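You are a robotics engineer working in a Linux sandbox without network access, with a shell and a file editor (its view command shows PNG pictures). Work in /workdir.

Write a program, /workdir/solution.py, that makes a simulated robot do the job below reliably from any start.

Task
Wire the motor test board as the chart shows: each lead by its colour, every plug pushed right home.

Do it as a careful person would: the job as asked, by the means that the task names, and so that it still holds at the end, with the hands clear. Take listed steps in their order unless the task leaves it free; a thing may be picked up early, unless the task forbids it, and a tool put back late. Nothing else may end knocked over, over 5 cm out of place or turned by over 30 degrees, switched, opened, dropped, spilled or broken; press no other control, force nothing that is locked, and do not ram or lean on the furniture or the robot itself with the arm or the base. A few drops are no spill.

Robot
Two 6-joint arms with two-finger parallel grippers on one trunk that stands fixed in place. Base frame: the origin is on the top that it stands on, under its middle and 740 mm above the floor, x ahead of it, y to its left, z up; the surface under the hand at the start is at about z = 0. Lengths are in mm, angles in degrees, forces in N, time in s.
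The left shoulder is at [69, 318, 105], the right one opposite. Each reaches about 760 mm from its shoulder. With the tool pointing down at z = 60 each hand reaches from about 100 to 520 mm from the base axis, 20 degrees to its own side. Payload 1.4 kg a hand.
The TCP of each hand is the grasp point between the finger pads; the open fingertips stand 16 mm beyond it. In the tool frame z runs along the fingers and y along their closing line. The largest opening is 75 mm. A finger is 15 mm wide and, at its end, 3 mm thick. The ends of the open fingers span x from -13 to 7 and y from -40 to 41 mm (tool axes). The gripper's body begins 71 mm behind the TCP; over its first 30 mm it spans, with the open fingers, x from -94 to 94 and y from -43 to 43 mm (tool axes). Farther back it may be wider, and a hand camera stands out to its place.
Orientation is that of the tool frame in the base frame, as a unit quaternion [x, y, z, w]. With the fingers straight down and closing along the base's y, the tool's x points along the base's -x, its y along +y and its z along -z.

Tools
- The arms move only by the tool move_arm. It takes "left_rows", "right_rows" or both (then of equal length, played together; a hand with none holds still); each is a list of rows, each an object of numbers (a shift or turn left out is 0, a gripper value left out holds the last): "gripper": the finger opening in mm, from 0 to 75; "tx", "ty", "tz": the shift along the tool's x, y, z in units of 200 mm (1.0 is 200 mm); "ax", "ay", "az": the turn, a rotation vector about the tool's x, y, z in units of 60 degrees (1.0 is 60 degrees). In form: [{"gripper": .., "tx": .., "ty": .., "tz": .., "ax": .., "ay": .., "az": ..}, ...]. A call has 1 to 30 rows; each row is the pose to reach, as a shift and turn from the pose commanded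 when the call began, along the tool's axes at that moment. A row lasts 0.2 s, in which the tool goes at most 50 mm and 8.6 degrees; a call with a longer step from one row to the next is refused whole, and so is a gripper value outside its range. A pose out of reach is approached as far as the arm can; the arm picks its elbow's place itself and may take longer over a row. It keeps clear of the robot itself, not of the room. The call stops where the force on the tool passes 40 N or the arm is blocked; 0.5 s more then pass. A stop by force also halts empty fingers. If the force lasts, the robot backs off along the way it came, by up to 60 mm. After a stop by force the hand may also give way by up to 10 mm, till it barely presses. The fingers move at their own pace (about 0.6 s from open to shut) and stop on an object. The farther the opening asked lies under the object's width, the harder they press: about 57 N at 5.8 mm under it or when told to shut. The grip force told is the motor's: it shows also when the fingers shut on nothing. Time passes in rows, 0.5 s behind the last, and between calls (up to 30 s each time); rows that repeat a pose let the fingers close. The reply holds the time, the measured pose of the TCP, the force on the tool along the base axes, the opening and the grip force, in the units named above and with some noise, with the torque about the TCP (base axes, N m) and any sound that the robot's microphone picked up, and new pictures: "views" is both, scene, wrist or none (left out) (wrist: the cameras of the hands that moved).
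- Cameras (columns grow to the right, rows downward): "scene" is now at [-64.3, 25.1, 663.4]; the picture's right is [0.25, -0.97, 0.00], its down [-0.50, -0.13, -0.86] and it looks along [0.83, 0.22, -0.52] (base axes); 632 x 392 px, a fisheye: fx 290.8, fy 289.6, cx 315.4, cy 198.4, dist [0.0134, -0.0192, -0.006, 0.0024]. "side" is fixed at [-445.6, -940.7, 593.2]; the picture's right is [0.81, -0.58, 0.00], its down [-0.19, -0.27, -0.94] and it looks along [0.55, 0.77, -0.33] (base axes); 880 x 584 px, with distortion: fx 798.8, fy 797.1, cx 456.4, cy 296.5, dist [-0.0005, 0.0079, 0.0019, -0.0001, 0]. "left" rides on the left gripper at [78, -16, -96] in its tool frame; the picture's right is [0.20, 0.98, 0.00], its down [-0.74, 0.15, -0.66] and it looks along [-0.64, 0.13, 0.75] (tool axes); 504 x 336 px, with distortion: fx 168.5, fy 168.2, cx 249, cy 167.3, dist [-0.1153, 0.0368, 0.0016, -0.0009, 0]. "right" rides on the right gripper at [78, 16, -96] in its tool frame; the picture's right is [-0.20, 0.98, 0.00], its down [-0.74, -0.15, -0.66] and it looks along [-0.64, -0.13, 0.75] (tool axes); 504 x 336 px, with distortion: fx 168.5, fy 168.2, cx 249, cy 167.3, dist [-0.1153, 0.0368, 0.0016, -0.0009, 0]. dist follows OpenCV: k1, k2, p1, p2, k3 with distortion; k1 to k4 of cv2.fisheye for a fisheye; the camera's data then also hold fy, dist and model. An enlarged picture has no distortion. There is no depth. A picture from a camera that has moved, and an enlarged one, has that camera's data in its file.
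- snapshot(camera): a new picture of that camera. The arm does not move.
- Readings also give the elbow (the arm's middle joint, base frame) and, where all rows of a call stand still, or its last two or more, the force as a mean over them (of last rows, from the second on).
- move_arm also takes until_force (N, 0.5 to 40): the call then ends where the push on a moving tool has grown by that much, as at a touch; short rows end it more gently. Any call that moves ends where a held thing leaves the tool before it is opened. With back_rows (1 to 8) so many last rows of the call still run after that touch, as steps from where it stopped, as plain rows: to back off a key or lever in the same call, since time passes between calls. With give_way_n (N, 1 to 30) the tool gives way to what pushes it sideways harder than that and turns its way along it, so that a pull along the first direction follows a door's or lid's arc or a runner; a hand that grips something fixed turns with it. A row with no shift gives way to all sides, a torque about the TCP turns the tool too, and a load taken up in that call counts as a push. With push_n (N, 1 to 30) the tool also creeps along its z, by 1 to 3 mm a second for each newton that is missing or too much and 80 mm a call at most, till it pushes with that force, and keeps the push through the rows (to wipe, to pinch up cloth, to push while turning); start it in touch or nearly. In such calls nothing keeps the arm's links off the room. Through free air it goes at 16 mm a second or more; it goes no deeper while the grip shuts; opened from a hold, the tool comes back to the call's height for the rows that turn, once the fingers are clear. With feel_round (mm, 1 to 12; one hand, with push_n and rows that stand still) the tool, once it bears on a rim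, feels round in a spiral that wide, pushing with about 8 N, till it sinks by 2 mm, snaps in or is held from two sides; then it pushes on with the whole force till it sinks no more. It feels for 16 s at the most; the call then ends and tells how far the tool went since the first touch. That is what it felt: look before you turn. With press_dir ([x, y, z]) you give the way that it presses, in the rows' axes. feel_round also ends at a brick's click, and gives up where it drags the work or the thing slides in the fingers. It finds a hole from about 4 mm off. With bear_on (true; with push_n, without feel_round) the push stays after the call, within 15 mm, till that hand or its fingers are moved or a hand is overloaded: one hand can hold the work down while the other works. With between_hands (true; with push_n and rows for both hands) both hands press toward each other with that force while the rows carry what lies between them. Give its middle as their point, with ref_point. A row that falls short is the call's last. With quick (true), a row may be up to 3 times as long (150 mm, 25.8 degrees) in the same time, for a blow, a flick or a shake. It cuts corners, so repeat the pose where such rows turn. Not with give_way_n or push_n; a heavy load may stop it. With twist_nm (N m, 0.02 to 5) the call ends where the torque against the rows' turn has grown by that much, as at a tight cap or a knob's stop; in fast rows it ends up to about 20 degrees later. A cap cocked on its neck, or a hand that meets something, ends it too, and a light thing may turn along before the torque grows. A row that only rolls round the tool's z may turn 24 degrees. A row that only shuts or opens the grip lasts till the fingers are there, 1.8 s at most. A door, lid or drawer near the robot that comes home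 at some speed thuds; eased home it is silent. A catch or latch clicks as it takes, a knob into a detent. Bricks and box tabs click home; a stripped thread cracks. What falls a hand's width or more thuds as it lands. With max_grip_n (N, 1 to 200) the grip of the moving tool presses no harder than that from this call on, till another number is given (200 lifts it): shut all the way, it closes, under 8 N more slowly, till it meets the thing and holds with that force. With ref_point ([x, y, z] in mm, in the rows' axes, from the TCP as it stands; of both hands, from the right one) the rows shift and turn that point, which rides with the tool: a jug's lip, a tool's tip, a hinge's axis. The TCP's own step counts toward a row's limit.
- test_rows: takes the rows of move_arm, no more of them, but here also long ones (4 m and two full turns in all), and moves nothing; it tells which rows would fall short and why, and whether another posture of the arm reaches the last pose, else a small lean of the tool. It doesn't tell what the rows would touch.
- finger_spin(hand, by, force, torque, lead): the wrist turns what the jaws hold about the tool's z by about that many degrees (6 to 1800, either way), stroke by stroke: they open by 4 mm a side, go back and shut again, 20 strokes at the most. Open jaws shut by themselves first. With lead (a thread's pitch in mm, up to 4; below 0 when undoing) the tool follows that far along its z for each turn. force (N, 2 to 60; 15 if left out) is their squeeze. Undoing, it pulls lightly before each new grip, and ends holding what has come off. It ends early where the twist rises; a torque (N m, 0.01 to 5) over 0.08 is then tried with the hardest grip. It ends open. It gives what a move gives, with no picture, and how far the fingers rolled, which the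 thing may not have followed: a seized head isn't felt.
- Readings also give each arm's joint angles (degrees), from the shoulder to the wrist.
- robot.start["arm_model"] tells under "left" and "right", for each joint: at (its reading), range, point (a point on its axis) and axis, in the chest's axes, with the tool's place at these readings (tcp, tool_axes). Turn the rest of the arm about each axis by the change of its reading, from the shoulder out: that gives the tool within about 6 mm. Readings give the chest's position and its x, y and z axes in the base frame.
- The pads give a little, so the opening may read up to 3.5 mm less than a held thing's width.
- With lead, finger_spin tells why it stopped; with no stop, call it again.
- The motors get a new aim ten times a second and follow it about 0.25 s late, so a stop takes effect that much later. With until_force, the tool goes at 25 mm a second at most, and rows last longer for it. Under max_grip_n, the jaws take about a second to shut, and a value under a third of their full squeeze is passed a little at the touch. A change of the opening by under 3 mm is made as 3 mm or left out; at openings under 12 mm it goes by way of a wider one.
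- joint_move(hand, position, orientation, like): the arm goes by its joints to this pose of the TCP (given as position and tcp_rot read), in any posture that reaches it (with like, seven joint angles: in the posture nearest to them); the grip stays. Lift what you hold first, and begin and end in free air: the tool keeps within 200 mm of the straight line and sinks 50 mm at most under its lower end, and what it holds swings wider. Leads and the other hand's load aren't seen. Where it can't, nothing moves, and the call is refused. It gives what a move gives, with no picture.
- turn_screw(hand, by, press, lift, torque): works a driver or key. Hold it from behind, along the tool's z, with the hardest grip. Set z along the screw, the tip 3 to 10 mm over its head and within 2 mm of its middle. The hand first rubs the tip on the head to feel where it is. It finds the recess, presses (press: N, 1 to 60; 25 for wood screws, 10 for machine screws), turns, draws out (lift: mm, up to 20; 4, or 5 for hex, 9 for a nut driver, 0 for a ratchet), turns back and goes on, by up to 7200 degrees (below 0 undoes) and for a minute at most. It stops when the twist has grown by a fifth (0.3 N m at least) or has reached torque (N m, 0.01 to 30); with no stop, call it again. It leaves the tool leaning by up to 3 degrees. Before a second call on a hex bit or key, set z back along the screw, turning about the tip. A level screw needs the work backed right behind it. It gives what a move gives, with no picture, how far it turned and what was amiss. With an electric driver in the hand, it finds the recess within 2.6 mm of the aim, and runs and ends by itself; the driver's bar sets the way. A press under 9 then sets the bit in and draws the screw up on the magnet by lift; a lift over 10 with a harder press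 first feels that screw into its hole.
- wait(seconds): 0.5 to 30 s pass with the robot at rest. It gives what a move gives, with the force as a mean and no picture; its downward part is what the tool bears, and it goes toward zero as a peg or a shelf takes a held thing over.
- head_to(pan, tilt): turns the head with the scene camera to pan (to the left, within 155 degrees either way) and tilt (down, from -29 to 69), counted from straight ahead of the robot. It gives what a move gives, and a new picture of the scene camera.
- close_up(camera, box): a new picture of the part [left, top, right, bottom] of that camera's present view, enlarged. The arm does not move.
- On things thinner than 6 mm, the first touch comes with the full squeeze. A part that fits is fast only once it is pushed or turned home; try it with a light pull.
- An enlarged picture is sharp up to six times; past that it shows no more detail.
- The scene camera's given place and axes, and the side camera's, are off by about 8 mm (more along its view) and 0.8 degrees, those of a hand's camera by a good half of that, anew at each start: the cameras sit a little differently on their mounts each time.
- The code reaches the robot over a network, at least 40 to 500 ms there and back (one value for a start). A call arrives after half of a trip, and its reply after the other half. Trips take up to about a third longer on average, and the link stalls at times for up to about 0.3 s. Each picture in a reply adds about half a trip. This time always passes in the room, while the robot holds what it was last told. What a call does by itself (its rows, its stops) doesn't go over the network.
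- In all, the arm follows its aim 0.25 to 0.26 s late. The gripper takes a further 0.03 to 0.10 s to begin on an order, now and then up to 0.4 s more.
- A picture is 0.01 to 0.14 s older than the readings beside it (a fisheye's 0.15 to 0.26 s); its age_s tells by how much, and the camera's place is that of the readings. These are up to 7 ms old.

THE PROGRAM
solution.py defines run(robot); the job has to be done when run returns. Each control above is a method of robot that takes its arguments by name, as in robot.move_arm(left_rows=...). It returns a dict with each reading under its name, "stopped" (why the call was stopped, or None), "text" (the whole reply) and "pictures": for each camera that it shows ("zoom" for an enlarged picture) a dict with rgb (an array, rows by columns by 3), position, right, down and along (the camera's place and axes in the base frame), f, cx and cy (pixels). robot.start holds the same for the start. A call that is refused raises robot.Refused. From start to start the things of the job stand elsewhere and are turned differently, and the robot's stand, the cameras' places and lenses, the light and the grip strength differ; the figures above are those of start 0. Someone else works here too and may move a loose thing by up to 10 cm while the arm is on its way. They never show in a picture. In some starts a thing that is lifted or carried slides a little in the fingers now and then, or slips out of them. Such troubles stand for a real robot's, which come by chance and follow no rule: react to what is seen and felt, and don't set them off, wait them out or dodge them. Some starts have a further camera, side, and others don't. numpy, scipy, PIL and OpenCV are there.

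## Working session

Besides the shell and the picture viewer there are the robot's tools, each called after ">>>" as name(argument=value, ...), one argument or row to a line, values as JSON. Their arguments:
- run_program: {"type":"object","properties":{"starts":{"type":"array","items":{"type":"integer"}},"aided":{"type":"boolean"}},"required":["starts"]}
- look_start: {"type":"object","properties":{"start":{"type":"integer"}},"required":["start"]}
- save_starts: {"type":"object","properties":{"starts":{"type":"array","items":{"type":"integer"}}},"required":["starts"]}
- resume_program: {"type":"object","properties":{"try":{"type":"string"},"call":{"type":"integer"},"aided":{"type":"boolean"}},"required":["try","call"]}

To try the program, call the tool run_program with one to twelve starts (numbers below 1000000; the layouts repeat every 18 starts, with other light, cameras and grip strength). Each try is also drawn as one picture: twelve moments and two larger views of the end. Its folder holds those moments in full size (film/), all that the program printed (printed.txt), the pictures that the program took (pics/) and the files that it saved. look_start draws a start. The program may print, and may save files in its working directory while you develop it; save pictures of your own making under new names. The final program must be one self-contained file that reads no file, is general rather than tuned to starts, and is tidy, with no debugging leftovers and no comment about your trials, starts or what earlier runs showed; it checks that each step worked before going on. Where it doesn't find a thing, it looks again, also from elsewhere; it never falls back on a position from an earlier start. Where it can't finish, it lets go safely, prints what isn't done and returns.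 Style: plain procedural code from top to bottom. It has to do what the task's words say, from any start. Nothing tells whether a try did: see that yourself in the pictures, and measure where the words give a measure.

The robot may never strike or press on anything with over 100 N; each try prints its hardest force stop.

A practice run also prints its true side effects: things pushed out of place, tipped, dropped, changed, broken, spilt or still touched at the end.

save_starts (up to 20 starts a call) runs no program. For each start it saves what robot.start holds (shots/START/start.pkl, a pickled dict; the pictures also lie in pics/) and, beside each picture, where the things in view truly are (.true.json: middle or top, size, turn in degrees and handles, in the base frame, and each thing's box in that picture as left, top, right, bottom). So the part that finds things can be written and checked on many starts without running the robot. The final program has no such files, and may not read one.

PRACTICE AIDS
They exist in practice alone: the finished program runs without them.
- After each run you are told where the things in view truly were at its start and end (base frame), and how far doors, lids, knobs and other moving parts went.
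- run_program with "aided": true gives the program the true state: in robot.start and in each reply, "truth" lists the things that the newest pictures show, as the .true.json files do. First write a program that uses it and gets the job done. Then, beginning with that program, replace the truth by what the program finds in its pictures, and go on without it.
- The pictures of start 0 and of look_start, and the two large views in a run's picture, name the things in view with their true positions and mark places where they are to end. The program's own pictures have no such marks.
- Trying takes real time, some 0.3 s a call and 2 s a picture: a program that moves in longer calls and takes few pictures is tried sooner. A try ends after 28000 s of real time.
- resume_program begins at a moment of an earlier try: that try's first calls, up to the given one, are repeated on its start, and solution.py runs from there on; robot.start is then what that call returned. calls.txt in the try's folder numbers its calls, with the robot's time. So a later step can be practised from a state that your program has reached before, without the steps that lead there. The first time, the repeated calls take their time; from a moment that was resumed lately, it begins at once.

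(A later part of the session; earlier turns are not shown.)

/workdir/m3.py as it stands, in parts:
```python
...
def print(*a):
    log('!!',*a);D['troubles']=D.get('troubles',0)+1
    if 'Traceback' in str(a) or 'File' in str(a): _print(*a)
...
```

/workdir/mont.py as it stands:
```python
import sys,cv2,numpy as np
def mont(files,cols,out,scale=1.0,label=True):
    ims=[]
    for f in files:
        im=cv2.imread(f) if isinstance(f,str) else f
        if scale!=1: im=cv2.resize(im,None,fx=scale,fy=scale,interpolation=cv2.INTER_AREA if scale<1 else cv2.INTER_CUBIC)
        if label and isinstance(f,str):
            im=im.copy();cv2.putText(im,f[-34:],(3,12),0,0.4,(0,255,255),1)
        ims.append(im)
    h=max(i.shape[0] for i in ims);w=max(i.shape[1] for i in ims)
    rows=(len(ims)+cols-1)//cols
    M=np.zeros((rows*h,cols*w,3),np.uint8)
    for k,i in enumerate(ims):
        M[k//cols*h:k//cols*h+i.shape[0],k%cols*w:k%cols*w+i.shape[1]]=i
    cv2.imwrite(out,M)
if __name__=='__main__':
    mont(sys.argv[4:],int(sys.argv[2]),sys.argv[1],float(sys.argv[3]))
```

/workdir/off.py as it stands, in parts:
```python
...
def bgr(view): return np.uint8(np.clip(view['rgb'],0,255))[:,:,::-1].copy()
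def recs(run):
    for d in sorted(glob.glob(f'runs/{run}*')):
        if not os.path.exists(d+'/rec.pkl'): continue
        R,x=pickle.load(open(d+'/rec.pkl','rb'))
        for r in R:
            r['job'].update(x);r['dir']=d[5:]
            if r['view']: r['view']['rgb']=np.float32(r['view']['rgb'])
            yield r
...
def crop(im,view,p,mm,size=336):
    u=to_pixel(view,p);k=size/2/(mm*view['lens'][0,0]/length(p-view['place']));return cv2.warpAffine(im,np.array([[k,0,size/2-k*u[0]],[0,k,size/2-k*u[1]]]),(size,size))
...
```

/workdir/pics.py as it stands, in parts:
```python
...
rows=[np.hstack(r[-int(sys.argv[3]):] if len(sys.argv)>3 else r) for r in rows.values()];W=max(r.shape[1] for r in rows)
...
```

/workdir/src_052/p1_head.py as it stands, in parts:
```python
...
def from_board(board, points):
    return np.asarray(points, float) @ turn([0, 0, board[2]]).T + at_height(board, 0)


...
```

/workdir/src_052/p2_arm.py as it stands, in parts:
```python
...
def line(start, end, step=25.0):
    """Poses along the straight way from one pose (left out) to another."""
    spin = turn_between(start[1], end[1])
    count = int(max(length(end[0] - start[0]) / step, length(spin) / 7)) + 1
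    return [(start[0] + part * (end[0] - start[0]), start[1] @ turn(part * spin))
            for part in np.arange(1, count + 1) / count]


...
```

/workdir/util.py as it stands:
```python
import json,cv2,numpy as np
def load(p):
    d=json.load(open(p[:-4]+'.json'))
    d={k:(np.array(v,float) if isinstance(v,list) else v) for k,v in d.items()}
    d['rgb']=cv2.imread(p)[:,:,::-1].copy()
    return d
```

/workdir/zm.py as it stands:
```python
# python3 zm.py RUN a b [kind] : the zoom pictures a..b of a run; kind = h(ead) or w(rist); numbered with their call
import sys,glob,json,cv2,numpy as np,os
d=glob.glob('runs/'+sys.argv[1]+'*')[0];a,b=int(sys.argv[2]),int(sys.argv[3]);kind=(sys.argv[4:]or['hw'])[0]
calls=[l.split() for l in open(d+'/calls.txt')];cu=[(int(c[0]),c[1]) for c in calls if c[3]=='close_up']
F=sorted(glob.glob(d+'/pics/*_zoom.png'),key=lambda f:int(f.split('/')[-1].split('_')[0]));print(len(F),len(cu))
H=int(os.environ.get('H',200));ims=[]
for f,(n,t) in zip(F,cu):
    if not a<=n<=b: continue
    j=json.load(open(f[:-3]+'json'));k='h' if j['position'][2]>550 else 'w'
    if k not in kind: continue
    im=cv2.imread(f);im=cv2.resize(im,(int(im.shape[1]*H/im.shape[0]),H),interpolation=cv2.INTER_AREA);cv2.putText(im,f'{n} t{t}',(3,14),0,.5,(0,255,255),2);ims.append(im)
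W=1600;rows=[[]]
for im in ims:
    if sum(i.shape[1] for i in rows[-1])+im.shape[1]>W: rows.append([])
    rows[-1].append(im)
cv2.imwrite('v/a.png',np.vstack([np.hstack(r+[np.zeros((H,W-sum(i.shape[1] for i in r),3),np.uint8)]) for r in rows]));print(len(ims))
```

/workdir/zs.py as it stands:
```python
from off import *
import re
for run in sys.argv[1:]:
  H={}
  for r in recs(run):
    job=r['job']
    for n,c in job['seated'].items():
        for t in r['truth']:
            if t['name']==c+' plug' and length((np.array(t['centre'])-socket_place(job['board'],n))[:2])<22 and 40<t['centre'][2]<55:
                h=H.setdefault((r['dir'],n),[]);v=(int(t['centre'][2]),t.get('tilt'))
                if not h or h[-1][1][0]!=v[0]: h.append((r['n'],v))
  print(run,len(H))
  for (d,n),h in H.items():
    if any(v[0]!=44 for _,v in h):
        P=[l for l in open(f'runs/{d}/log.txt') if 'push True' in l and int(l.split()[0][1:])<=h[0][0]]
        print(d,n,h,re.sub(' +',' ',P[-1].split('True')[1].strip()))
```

View /workdir/v/a.png

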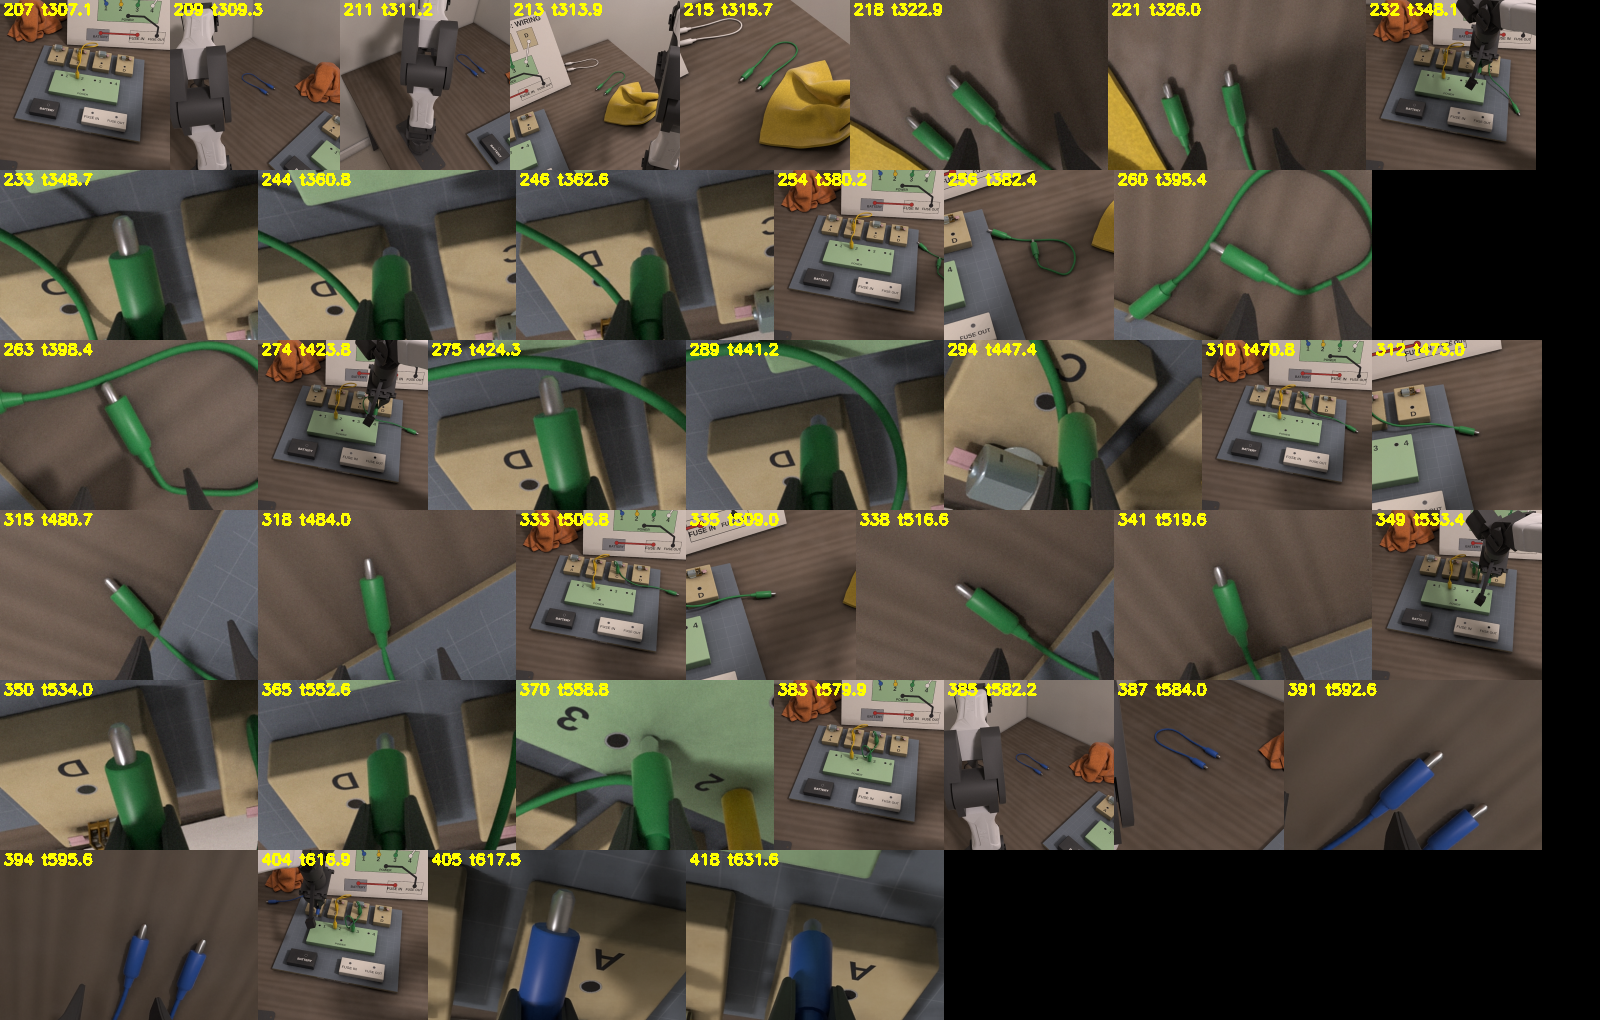

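```bash
cd /workdir && python3 - <<'E'
import glob,cv2,numpy as np
d='runs/052_start38'
calls=[l.split() for l in open(d+'/calls.txt')];cu=[int(c[0]) for c in calls if c[3]=='close_up']
F=dict(zip(cu,sorted(glob.glob(d+'/pics/*_zoom.png'),key=lambda f:int(f.split('/')[-1].split('_')[0]))))
ims=[]
for n in (310,333,383,cu[-1]):
    im=cv2.imread(F[n]);h,w=im.shape[:2];c=im[int(.2*h):int(.55*h),int(.42*w):int(.77*w)];ims.append(cv2.resize(c,(380,380),interpolation=cv2.INTER_CUBIC))
cv2.imwrite('v/a.png',np.hstack(ims));print(h,w)
E
python3 zs.py 045 046 047 050 051 | cut -c1-220
```

```text
632 632
045 7
046 28
046_start13 C [(368, (44, 6)), (400, (47, 3)), (516, (44, 2)), (592, (45, 3))] [-0.2 0.3 -8.7] ['snap'] 2.2/3 4.7/13 9.7/17 11.2/20
047 30
047_start11 C [(331, (44, 0)), (499, (48, 1)), (528, (51, 1)), (532, (48, 1)), (590, (53, 2)), (636, (48, 2)), (1122, (47, 2))] [ 0.1 -1.5 -8.3] ['snap'] 2.1/6 5.4/11 10.5/17 13.6/19
047_start11 3 [(424, (44, 1)), (499, (48, 4)), (516, (49, 1)), (528, (50, 2)), (532, (49, 1)), (590, (50, 2)), (636, (49, 2)), (1122, (48, 2))] [ 0.2 0.1 -8.7] ['snap'] 2.2/1 5.5/12 10.2/18 14.9/23
047_start3 B [(133, (44, 0)), (461, (47, 7)), (527, (46, 9))] [-0.2 -1.2 -8.7] ['snap'] 1.1/4 5.9/12 8.2/-0
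047_start5 B [(156, (44, 1)), (190, (45, 1))] [ 0.1 -1. -8.7] ['snap'] 2.2/4 5.1/11 10.7/18 16.2/20
047_start5 A [(530, (44, 1)), (1021, (45, 3))] [-0. 0.8 -8.9] ['snap'] 2.3/5 5.3/10 10.8/19 14.9/20
047_start5 1 [(588, (44, 1)), (1064, (45, 5))] [ 0.1 0.4 -9. ] ['snap'] 2.5/6 4.9/13 9.6/16 10.0/22
047_start5 BATTERY [(1036, (44, 1)), (1120, (45, 4))] [ 0.2 -0.1 -8. ] ['snap'] 2.4/7 4.6/13 9.7/16 9.9/20
050 33
050_start20 B [(141, (46, 3))] [ 0.1 -0.1 -8.1] 1 2.1/-1 6.5/11 12.3/17 14.2/19 19.1/21 20.8/25
050_start29 B [(159, (44, 2)), (281, (45, 3)), (331, (44, 1))] [ 0.2 0. -9.1] 1 2.5/2 5.3/12 11.1/15 11.9/20
050_start29 C [(643, (44, 1)), (705, (45, 3))] [ 0.1 -1.1 -9.5] 3 2.2/5 5.6/12 11.2/17 13.5/21
050_start30 B [(128, (44, 1)), (424, (45, 4)), (462, (44, 1)), (534, (45, 4)), (579, (46, 14))] [ 0.1 0. -9.4] 1 2.2/2 5.7/13 11.4/17 12.2/20
050_start30 3 [(756, (44, 1)), (1002, (46, 4))] [ 0. 0.1 -9.4] 1 1.5/2 7.0/10 14.4/15 17.5/18
051 40
```

View /workdir/v/a.png

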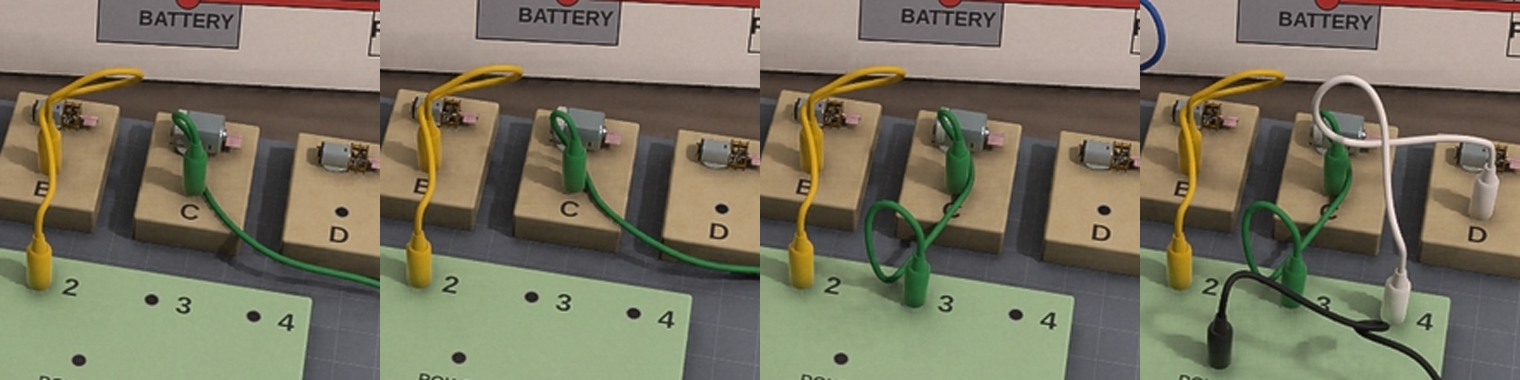

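```bash
cd /workdir && python3 - <<'E'
import glob,cv2,numpy as np,json
d='runs/052_start38'
calls=[l.split() for l in open(d+'/calls.txt')];cu=[int(c[0]) for c in calls if c[3]=='close_up']
F=dict(zip(cu,sorted(glob.glob(d+'/pics/*_zoom.png'),key=lambda f:int(f.split('/')[-1].split('_')[0]))))
j0=json.load(open(F[310][:-3]+'json'));ims=[]
for n,f in F.items():
    j=json.load(open(f[:-3]+'json'))
    if n<200 or abs(j['f']-j0['f'])>20 or np.linalg.norm(np.array(j['along'])-j0['along'])>.03: continue
    im=cv2.imread(f);c=im[195:255,360:400];c=cv2.resize(c,None,fx=4,fy=4,interpolation=cv2.INTER_CUBIC);cv2.putText(c,str(n),(2,14),0,.5,(0,0,255),1)
    for y in (100,160,180): cv2.line(c,(0,y),(25,y),(0,0,255),1);cv2.line(c,(135,y),(160,y),(0,0,255),1)
    ims.append(c)
while len(ims)%10: ims.append(ims[0]*0)
cv2.imwrite('v/a.png',np.vstack([np.hstack(ims[i:i+10]) for i in range(0,len(ims),10)]));print(j0)
E
```

```text
{'position': [-81.4, 7.3, 627.1], 'right': [0.093, -0.9957, 0.0], 'down': [-0.8081, -0.0755, -0.5842], 'along': [0.5816, 0.0544, -0.8116], 'f': 875.4, 'cx': 299.7, 'cy': 304.9, 'age_s': 0.197}
```

View /workdir/v/a.png

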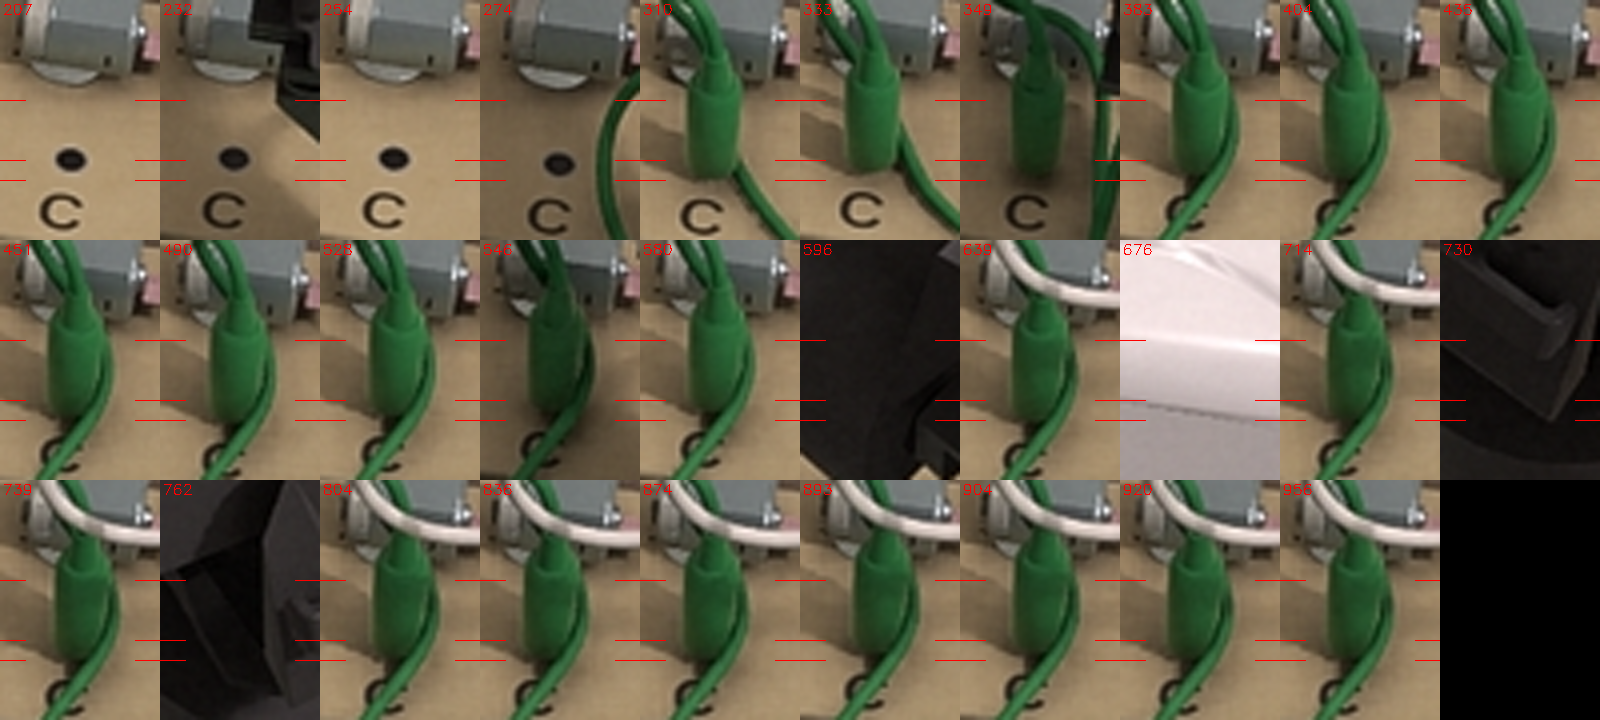

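```bash
cd /workdir && cat pics.py; python3 - <<'E'
from off import *
ims=[]
for run in ('048_start17','048_start10','049_start53'):
    R=[r for r in recs(run) if r['kind']=='end' and r['n']>60]
    for r in R[:6]:
        im=bgr(r['view']);im=cv2.resize(im,(int(im.shape[1]*250/im.shape[0]),250),interpolation=cv2.INTER_AREA);cv2.putText(im,f"{r['dir']} {r['n']}",(3,14),0,.5,(0,0,255),1);ims.append(im)
W=1560;H=250;rows=[[]]
for im in ims:
    if sum(i.shape[1] for i in rows[-1])+im.shape[1]>W: rows.append([])
    rows[-1].append(im)
cv2.imwrite('v/a.png',np.vstack([np.hstack(r+[np.zeros((H,W-sum(i.shape[1] for i in r),3),np.uint8)]) for r in rows]))
E
```

```text
# python3 pics.py RUNPREFIX height [n] : all 'end' views, one row per run
from off import *
H=int(sys.argv[2]);rows={}
for r in recs(sys.argv[1]):
    if r['kind']=='end':
        im=bgr(r['view']);g=min(2.2,110/np.median(im));im=np.uint8(np.clip(im*max(g,1),0,255));h,w=im.shape[:2];im=im[:,(w-h)//2:(w+h)//2] if os.environ.get('SQ') else im
        im=cv2.resize(im,None,fx=H/h,fy=H/h,interpolation=cv2.INTER_AREA);cv2.putText(im,f"{r['dir'][9:]}/{r['n']}",(3,16),0,.5,(0,0,255),2);rows.setdefault(r['dir'],[]).append(im)
rows=[np.hstack(r[-int(sys.argv[3]):] if len(sys.argv)>3 else r) for r in rows.values()];W=max(r.shape[1] for r in rows)
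cv2.imwrite('v/a.png',np.vstack([np.pad(r,((0,0),(0,W-r.shape[1]),(0,0))) for r in rows]))
```

View /workdir/v/a.png

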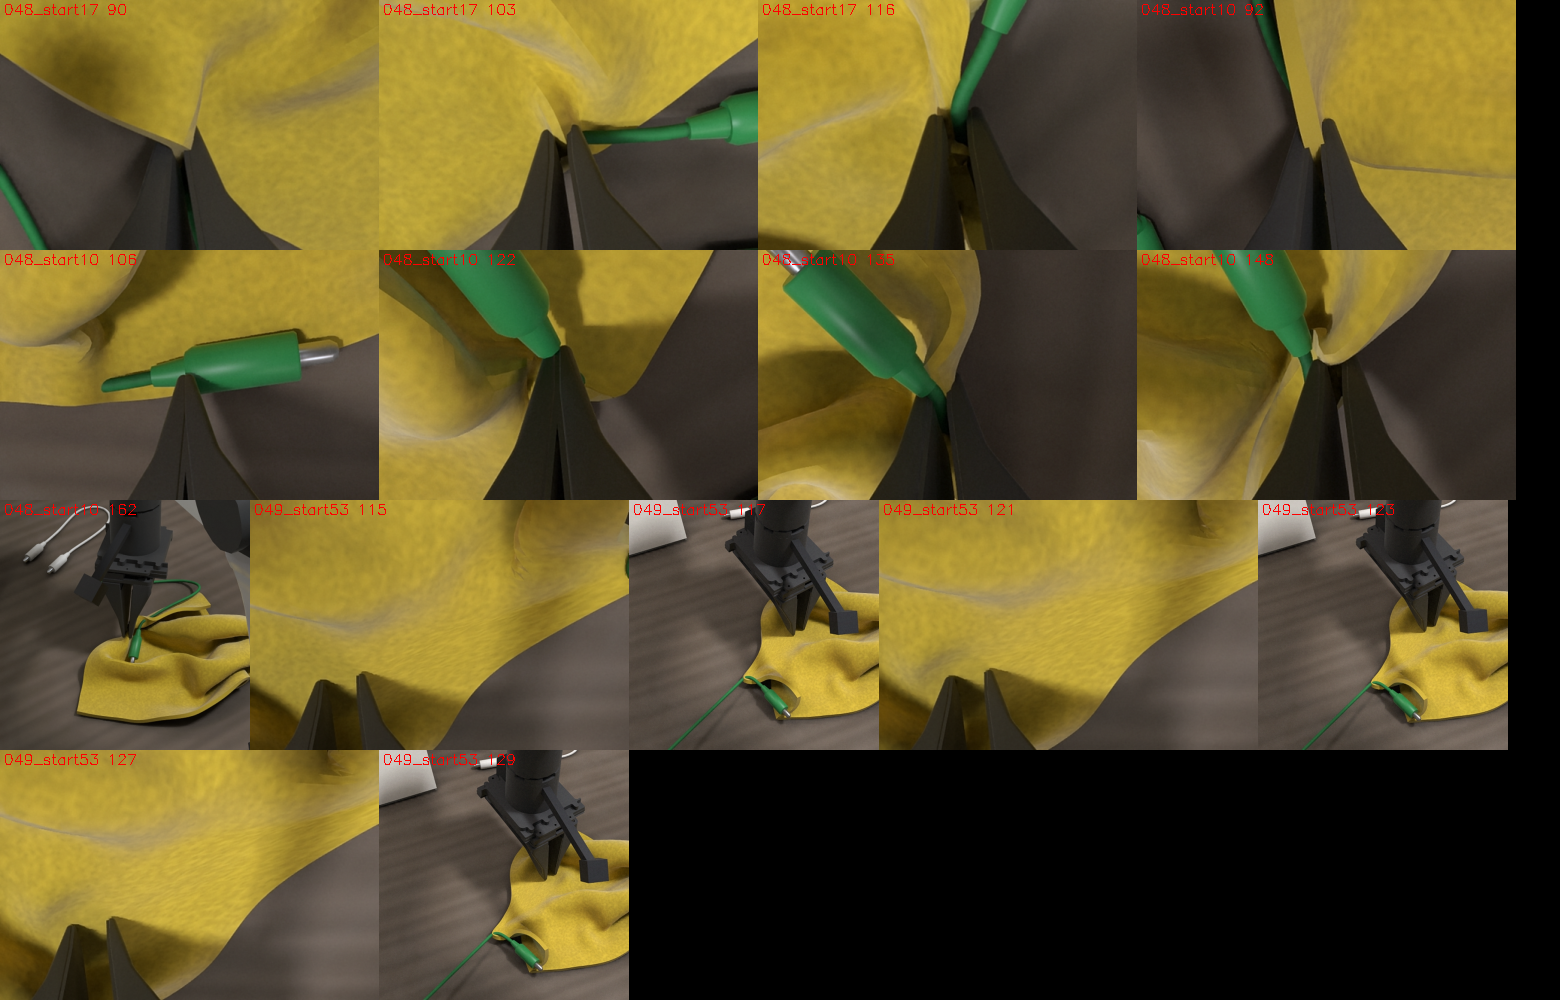

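```bash
cd /workdir && grep -h "squeeze\|snag" runs/048_*/log.txt | cut -c1-90 | paste - - | cut -c1-160; for f in m5 m6 m8 m9; do echo "== $f"; sed -n '/^def main/,$p' $f.py | cut -c1-230 | head -34; done
```

```text
[84 t147 r103] snag [ 421.5 -349.8    0. ] 35.49414827240363	[91 t160 r123]   pull squeeze 2.6 2.6
[98 t171 r136] snag [ 409.2 -332.9    0. ] 22.789426060551982	[105 t182 r148]   pull squeeze 0.0 0.0
[112 t190 r159] snag [ 405.8 -334.3    0. ] 22.870955131636844	[121 t204 r176]   pull squeeze 0.0 0.0
[128 t212 r187] snag [ 398.8 -339.9    0. ] 22.89355419887775	[134 t225 r204]   pull squeeze 3.2 3.2
[141 t235 r216] snag [ 396.3 -331.9    0. ] 24.715430926499604	[147 t252 r242]   pull squeeze 3.8 3.5
[81 t107 r87] snag [ 368.5 -225.     0. ] 50.346896627299685	[87 t123 r111]   pull squeeze 3.9 3.4
[94 t131 r120] snag [ 367.1 -230.3    0. ] 48.36406056974124	[101 t145 r148]   pull squeeze 4.7 4.4
[108 t151 r158] snag [ 364.  -226.1    0. ] 47.370254559162476	[116 t166 r173]   pull squeeze 4.2 3.9
[123 t176 r183] snag [ 355.4 -233.6    0. ] 47.36983561595708	[129 t187 r199]   pull squeeze 4.4 3.9
[136 t194 r208] snag [ 351.4 -221.2    0. ] 41.00672584353894	[142 t205 r219]   pull squeeze 0.0 0.0
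[149 t213 r226] snag [ 345.1 -222.2    0. ] 49.356611987063154	[82 t116 r91] snag [ 354.7 -331.5    0. ] 46.41299024638273
[88 t128 r105]   pull squeeze 3.5 3.1	[95 t137 r115] snag [ 353.2 -333.3    0. ] 49.35566703696835
[103 t146 r130]   pull squeeze 3.9 3.9	[110 t152 r138] snag [ 354. -328.    0.] 47.483867538996925
[116 t160 r150]   pull squeeze 3.5 3.5	[123 t167 r159] snag [ 349.7 -326.6    0. ] 45.39015226198777
[131 t180 r176]   pull squeeze 3.5 3.5	[138 t188 r186] snag [ 354.4 -333.2    0. ] 49.389343469145736
[144 t202 r209]   pull squeeze 5.1 5.1	[151 t211 r218] snag [ 354.3 -330.8    0. ] 48.407579788107874
[82 t140 r99] snag [ 370.1 -214.9    0. ] 46.382707016724645	[89 t155 r116]   pull squeeze 2.5 2.5
[96 t165 r129] snag [ 367.5 -217.2    0. ] 45.385199433424894	[102 t176 r145]   pull squeeze 3.1 3.1
[109 t184 r157] snag [ 362.2 -209.9    0. ] 37.46973181356558	[115 t194 r172]   pull squeeze 5.0 5.0
[122 t203 r183] snag [ 349.9 -190.2    0. ] 30.94979659362201	
== m5
== m6
def main(job):
    out=[];h='right';origin,axes=read_pose(job,h);first=True
    for z in(15,60,120):
      for tilt in(-25,0,20,38):
        for az in range(-120,121,20):
            R=tool_rotation(az,tilt);poses=[(np.array([60+r,-300.,z]),R) for r in range(320,69,-10)]
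            rows=[dict(zip(("tx","ty","tz","ax","ay","az"),np.r_[(p-origin)@axes/200,turn_between(axes,R)/60].tolist())) for p,R in poses]
            try: r=job['robot'].test_rows(right_rows=rows);t=r['text']
            except Exception as e: t=str(e)
            out.append((z,tilt,az,t))
    pickle.dump(out,open('probe.pkl','wb'))
== m8
def main(job):
    D['job']=job;D['f']=open('log.txt','w');D['c']=c='green'
    if not job['wiring']: prepare(job)
    call(job,'wait',seconds=.5);save(job,f"job{D['n']}")
    spot=from_board(job['board'],[60,-390,0])
    def pic(*a): rec('end',job,look_from_head(job,spot,190))
    plugs=locate(job,c);snag=find_snag(job,plugs);log('snag',snag,[length(p[0]-snag)//1 for p in plugs]);job['busy']='right'
    far=max(plugs,key=lambda p:length(p[0]-snag))
    if reach_of('left',far[0])>FARTHEST+10:
        draw_out(job,'right',c,far);park(job,'right');pic();find_heaps(job)
        call(job,'wait',seconds=.5);save(job,f"job{D['n']}")
        plugs=locate(job,c);snag=find_snag(job,plugs);log('snag',snag)
    job['busy']='left';D['k']=0
    def st(r,job,h,p,*a):
        if h!='left' or a!=(20,): return
        w=unit(p[0]-snag)
        log('  pull',length(p[0]-snag)//1,length(true_pose(job,h)[0]-snag)//1,np.array(job['reply']['left_ft_force'])@w//1,np.array(job['reply']['right_ft_force'])//1,opening(job,h));D['k']+=1
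        if D['k'] in(3,6,10): pic()
    hook('slide',lambda r,job,h,p,*a,**k:st(r,job,h,p,*a))
    try: pull_free(job,'left',c,max(plugs,key=lambda p:length(p[0]-snag)),snag)
    finally: pic()
== m9
def main(job):
    D['job']=job;D['f']=open('log.txt','w');D['c']=c='green'
    if not job['wiring']: prepare(job)
    L,R=HANDS;tip=np.array([1.5,0,16])
    plugs=locate(job,c);snag=find_snag(job,plugs);near,far=sorted(plugs,key=lambda p:length(p[0]-snag))
    def pic(p=None): rec('end',job,look_from_head(job,true_pose(job,R)[0] if p is None else p,110))
    def hpic(h=R): rec('end',job,look_from_hand(job,h,ball(tool_point(true_pose(job,h),tip+[-15,0,0]),50)))
    for k in range(3):
        r=tool_rotation(heading(near[1])-160,5);travel(job,R,(snag+55*UP,r),grip=70);settle(job,R)
        v=look_from_hand(job,R,ball(snag+20*near[1],75))
        if k: rec('end',job,v)
        near=min(find_plugs(job,v,c,near[0],70),key=lambda p:length(p[0][0]-near[0]))[0];snag=at_height(hem_behind(v,near),0);log('snag',snag,length(snag-near[0]))
        out=unit(at_height(near[1],0));az=heading(-out)
        if k==2: break
        r=tool_rotation(az,(-20,0)[k]);spot=(at_height(near[0],0)-9*out,snag+7*out)[k]
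        travel(job,R,(spot+25*UP-r@tip,r),grip=(22,16)[k]);come_down(job,R,tip,spot+(2,0)[k]*UP,1,5);set_grip(job,R,0);log('  pull cable',opening(job,R))
        def go(z,x,tilt,yaw,**kw):
            q=tool_rotation(heading(spot-ARM_BASE[R])-62 if yaw else az,tilt);p=(spot+z*UP+x*out-q@tip,q);assert slack(job,R,p)>0;slide(job,R,p,**kw);log('  pull',read_joints(job,R).round(),opening(job,R))
        go(30,0,10,0);go(85,-10,60,25);pic()
        go(85,-10,35,25);go(85,-25,65,25);hpic()
        go(30,0,10,0);go(8,40,(-20,0)[k],0);let_go(job,R);near=(near[0]+40*out,near[1]);snag=snag+40*out
    park(job,R);pic(snag)
```

```bash
cd /workdir && cat > loops.py <<'E'
# board views when N plugs are seated
from off import *
ims=[];N=int(sys.argv[1])
for run in sys.argv[2:]:
    seen=set()
    for r in recs(run):
        job=r['job']
        if r['kind']=='board' and len(job['seated'])==N and r['dir'] not in seen:
            seen.add(r['dir']);im=crop(bgr(r['view']),r['view'],from_board(job['board'],[80,0,60]),170,300);cv2.putText(im,f"{r['dir']} {r['n']}",(3,14),0,.5,(0,0,255),2);ims.append(im)
mont(ims,5,'v/a.png')
E
python3 loops.py 4 046 047 050 051
```

```text
(no output)
```

View /workdir/v/a.png

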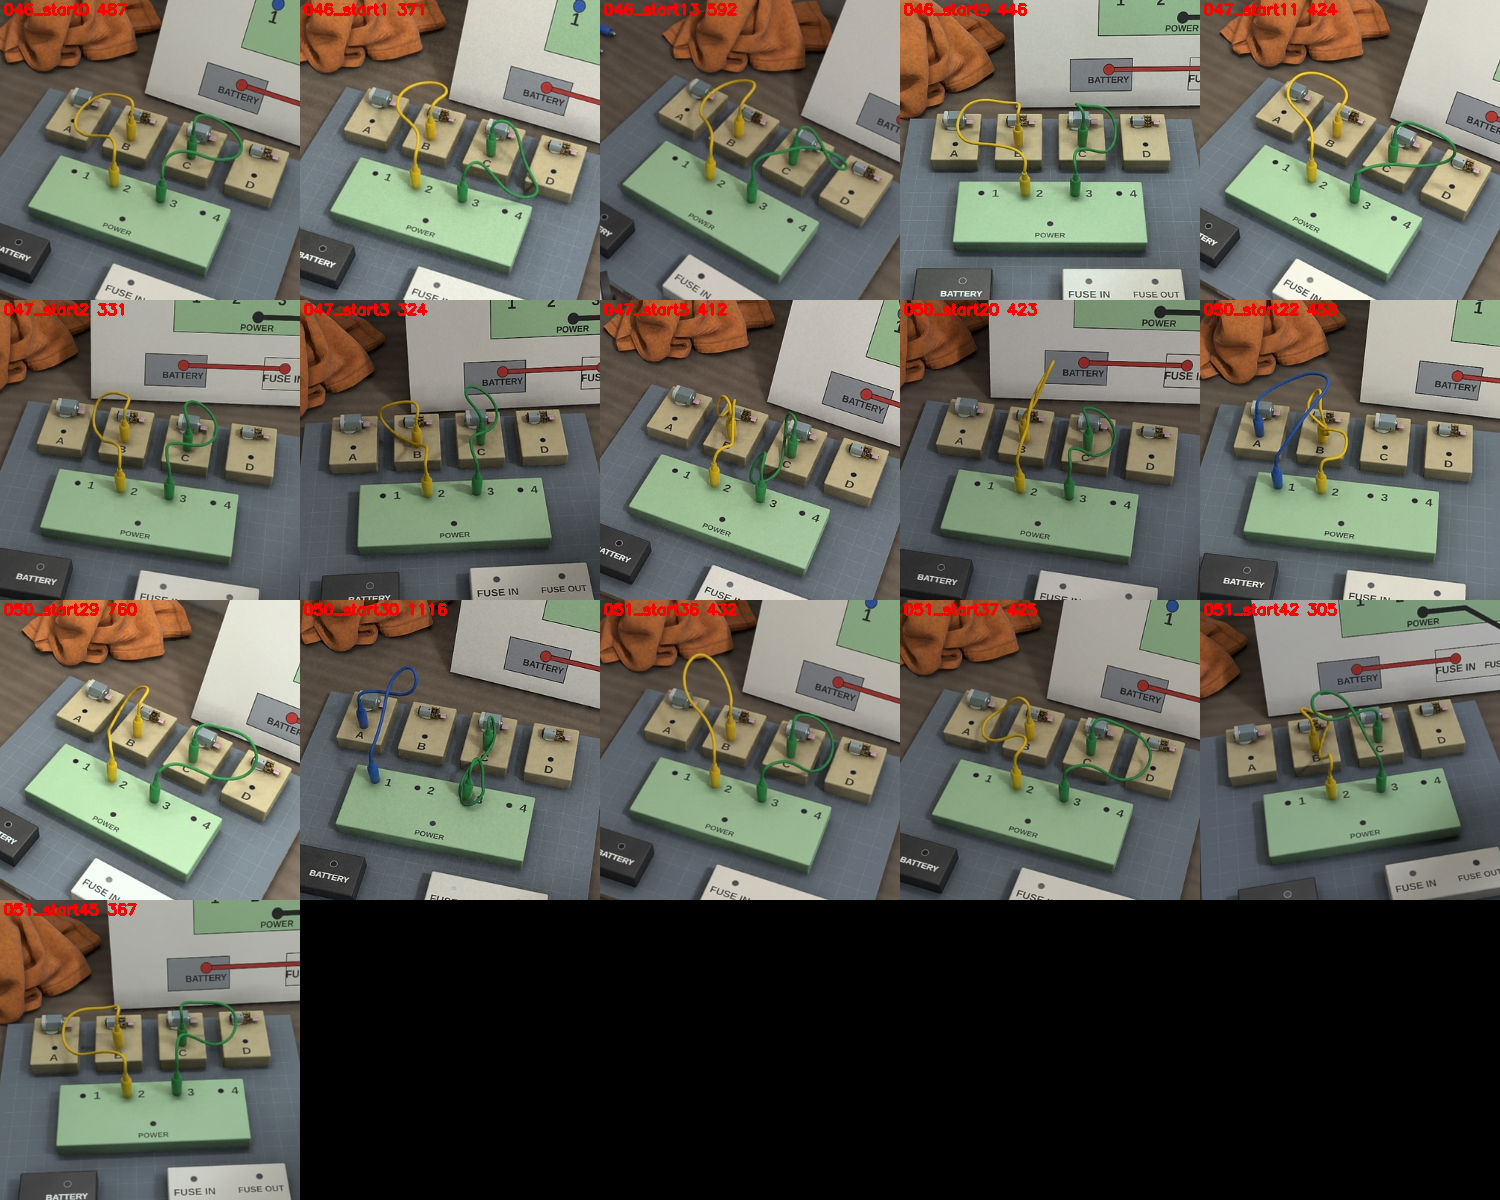

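```bash
cd /workdir && sed -i 's/\[80,0,60\]),170,300/[80 if N<9 else 10,0,60]),170 if N<9 else 200,300/' loops.py && python3 loops.py 10 046 047 050 051; python3 ev.py 051 | cut -c1-150 | awk 'NR<=0'; cat ev.py | head -20
```

```text
# python3 ev.py RUNPREFIX : one line per attempt
import glob,re,sys
for d in sorted(glob.glob(f'runs/{sys.argv[1]}*/log.txt')):
    print('#',d[5:-8]);cur=[];out=[]
    for l in open(d):
        m=re.match(r'\[(\d+) t\d+ r\d+\] *(.*)',l)
        if not m: continue
        n,t=m.groups();t=re.sub(' +',' ',t)
        if t.startswith('=='): cur=[n+':'+t.split()[1][:3]+str(t.count(',')+1)];out.append(cur)
        elif t.startswith('picked'): cur.append(t.split()[1][0]+t.split()[-2])
        elif t.startswith('put down'): cur.append('put')
        elif t.startswith('pulled'): cur.append('PULL')
        elif t.startswith('ste 1'): cur.append('hov'+('0' if '[] T' in t else ''))
        elif t.startswith('swung'): cur.append('sw')
        elif t.startswith('touch'): cur.append('t')
        elif t.startswith('down'): cur[-1]+='.'
        elif t.startswith('push'): cur.append('OK' if 'True' in t else 'push-')
        elif t.startswith('board moved'): cur.append('BOARD'+t[11:])
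        elif t.startswith('>>') and 'pull_out' not in t and 'snap' not in t: cur.append('<'+re.sub(r'stopped in row \d+ \(\w+ hand\): |heard: ','',t[5:])[:16]+'>')
        elif t.startswith('!!'): cur.append('!'+t.split(': ',1)[-1].replace('the plug ','').replace('the ','')[:22])
```

View /workdir/v/a.png

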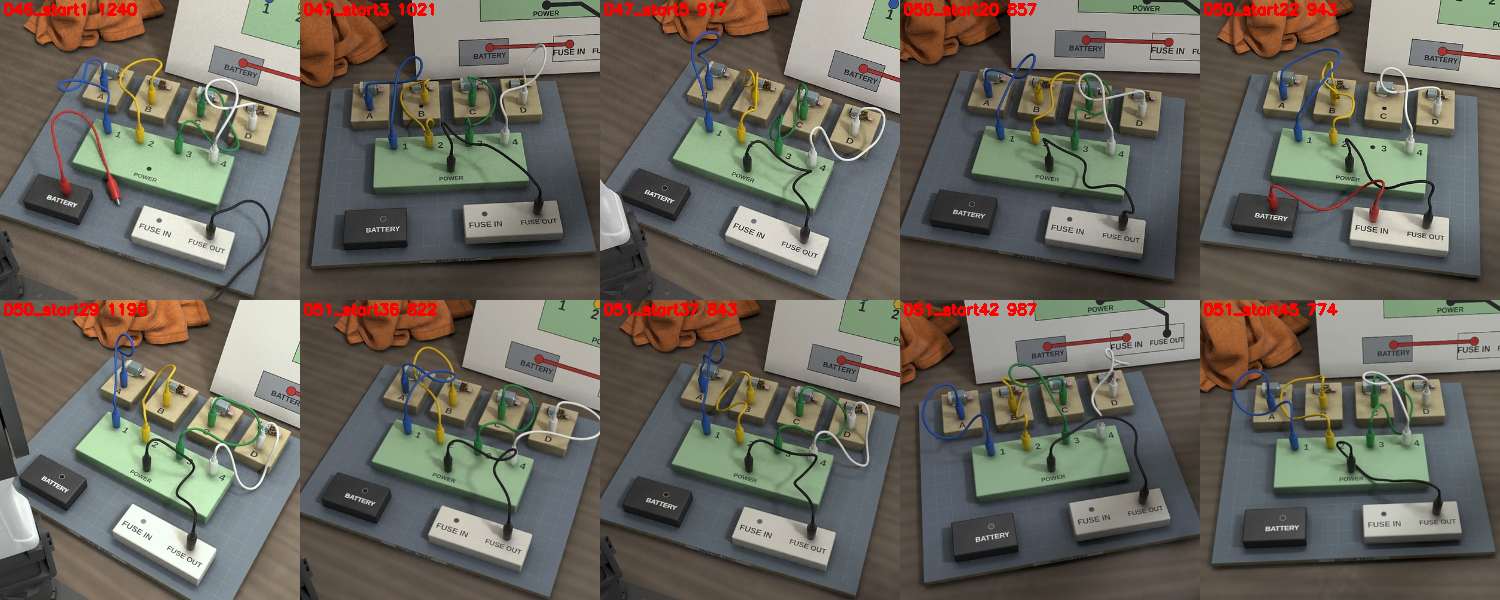

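```bash
cd /workdir && H=150 python3 zm.py 052_start48 70 620
```

```text
285 285
108
```

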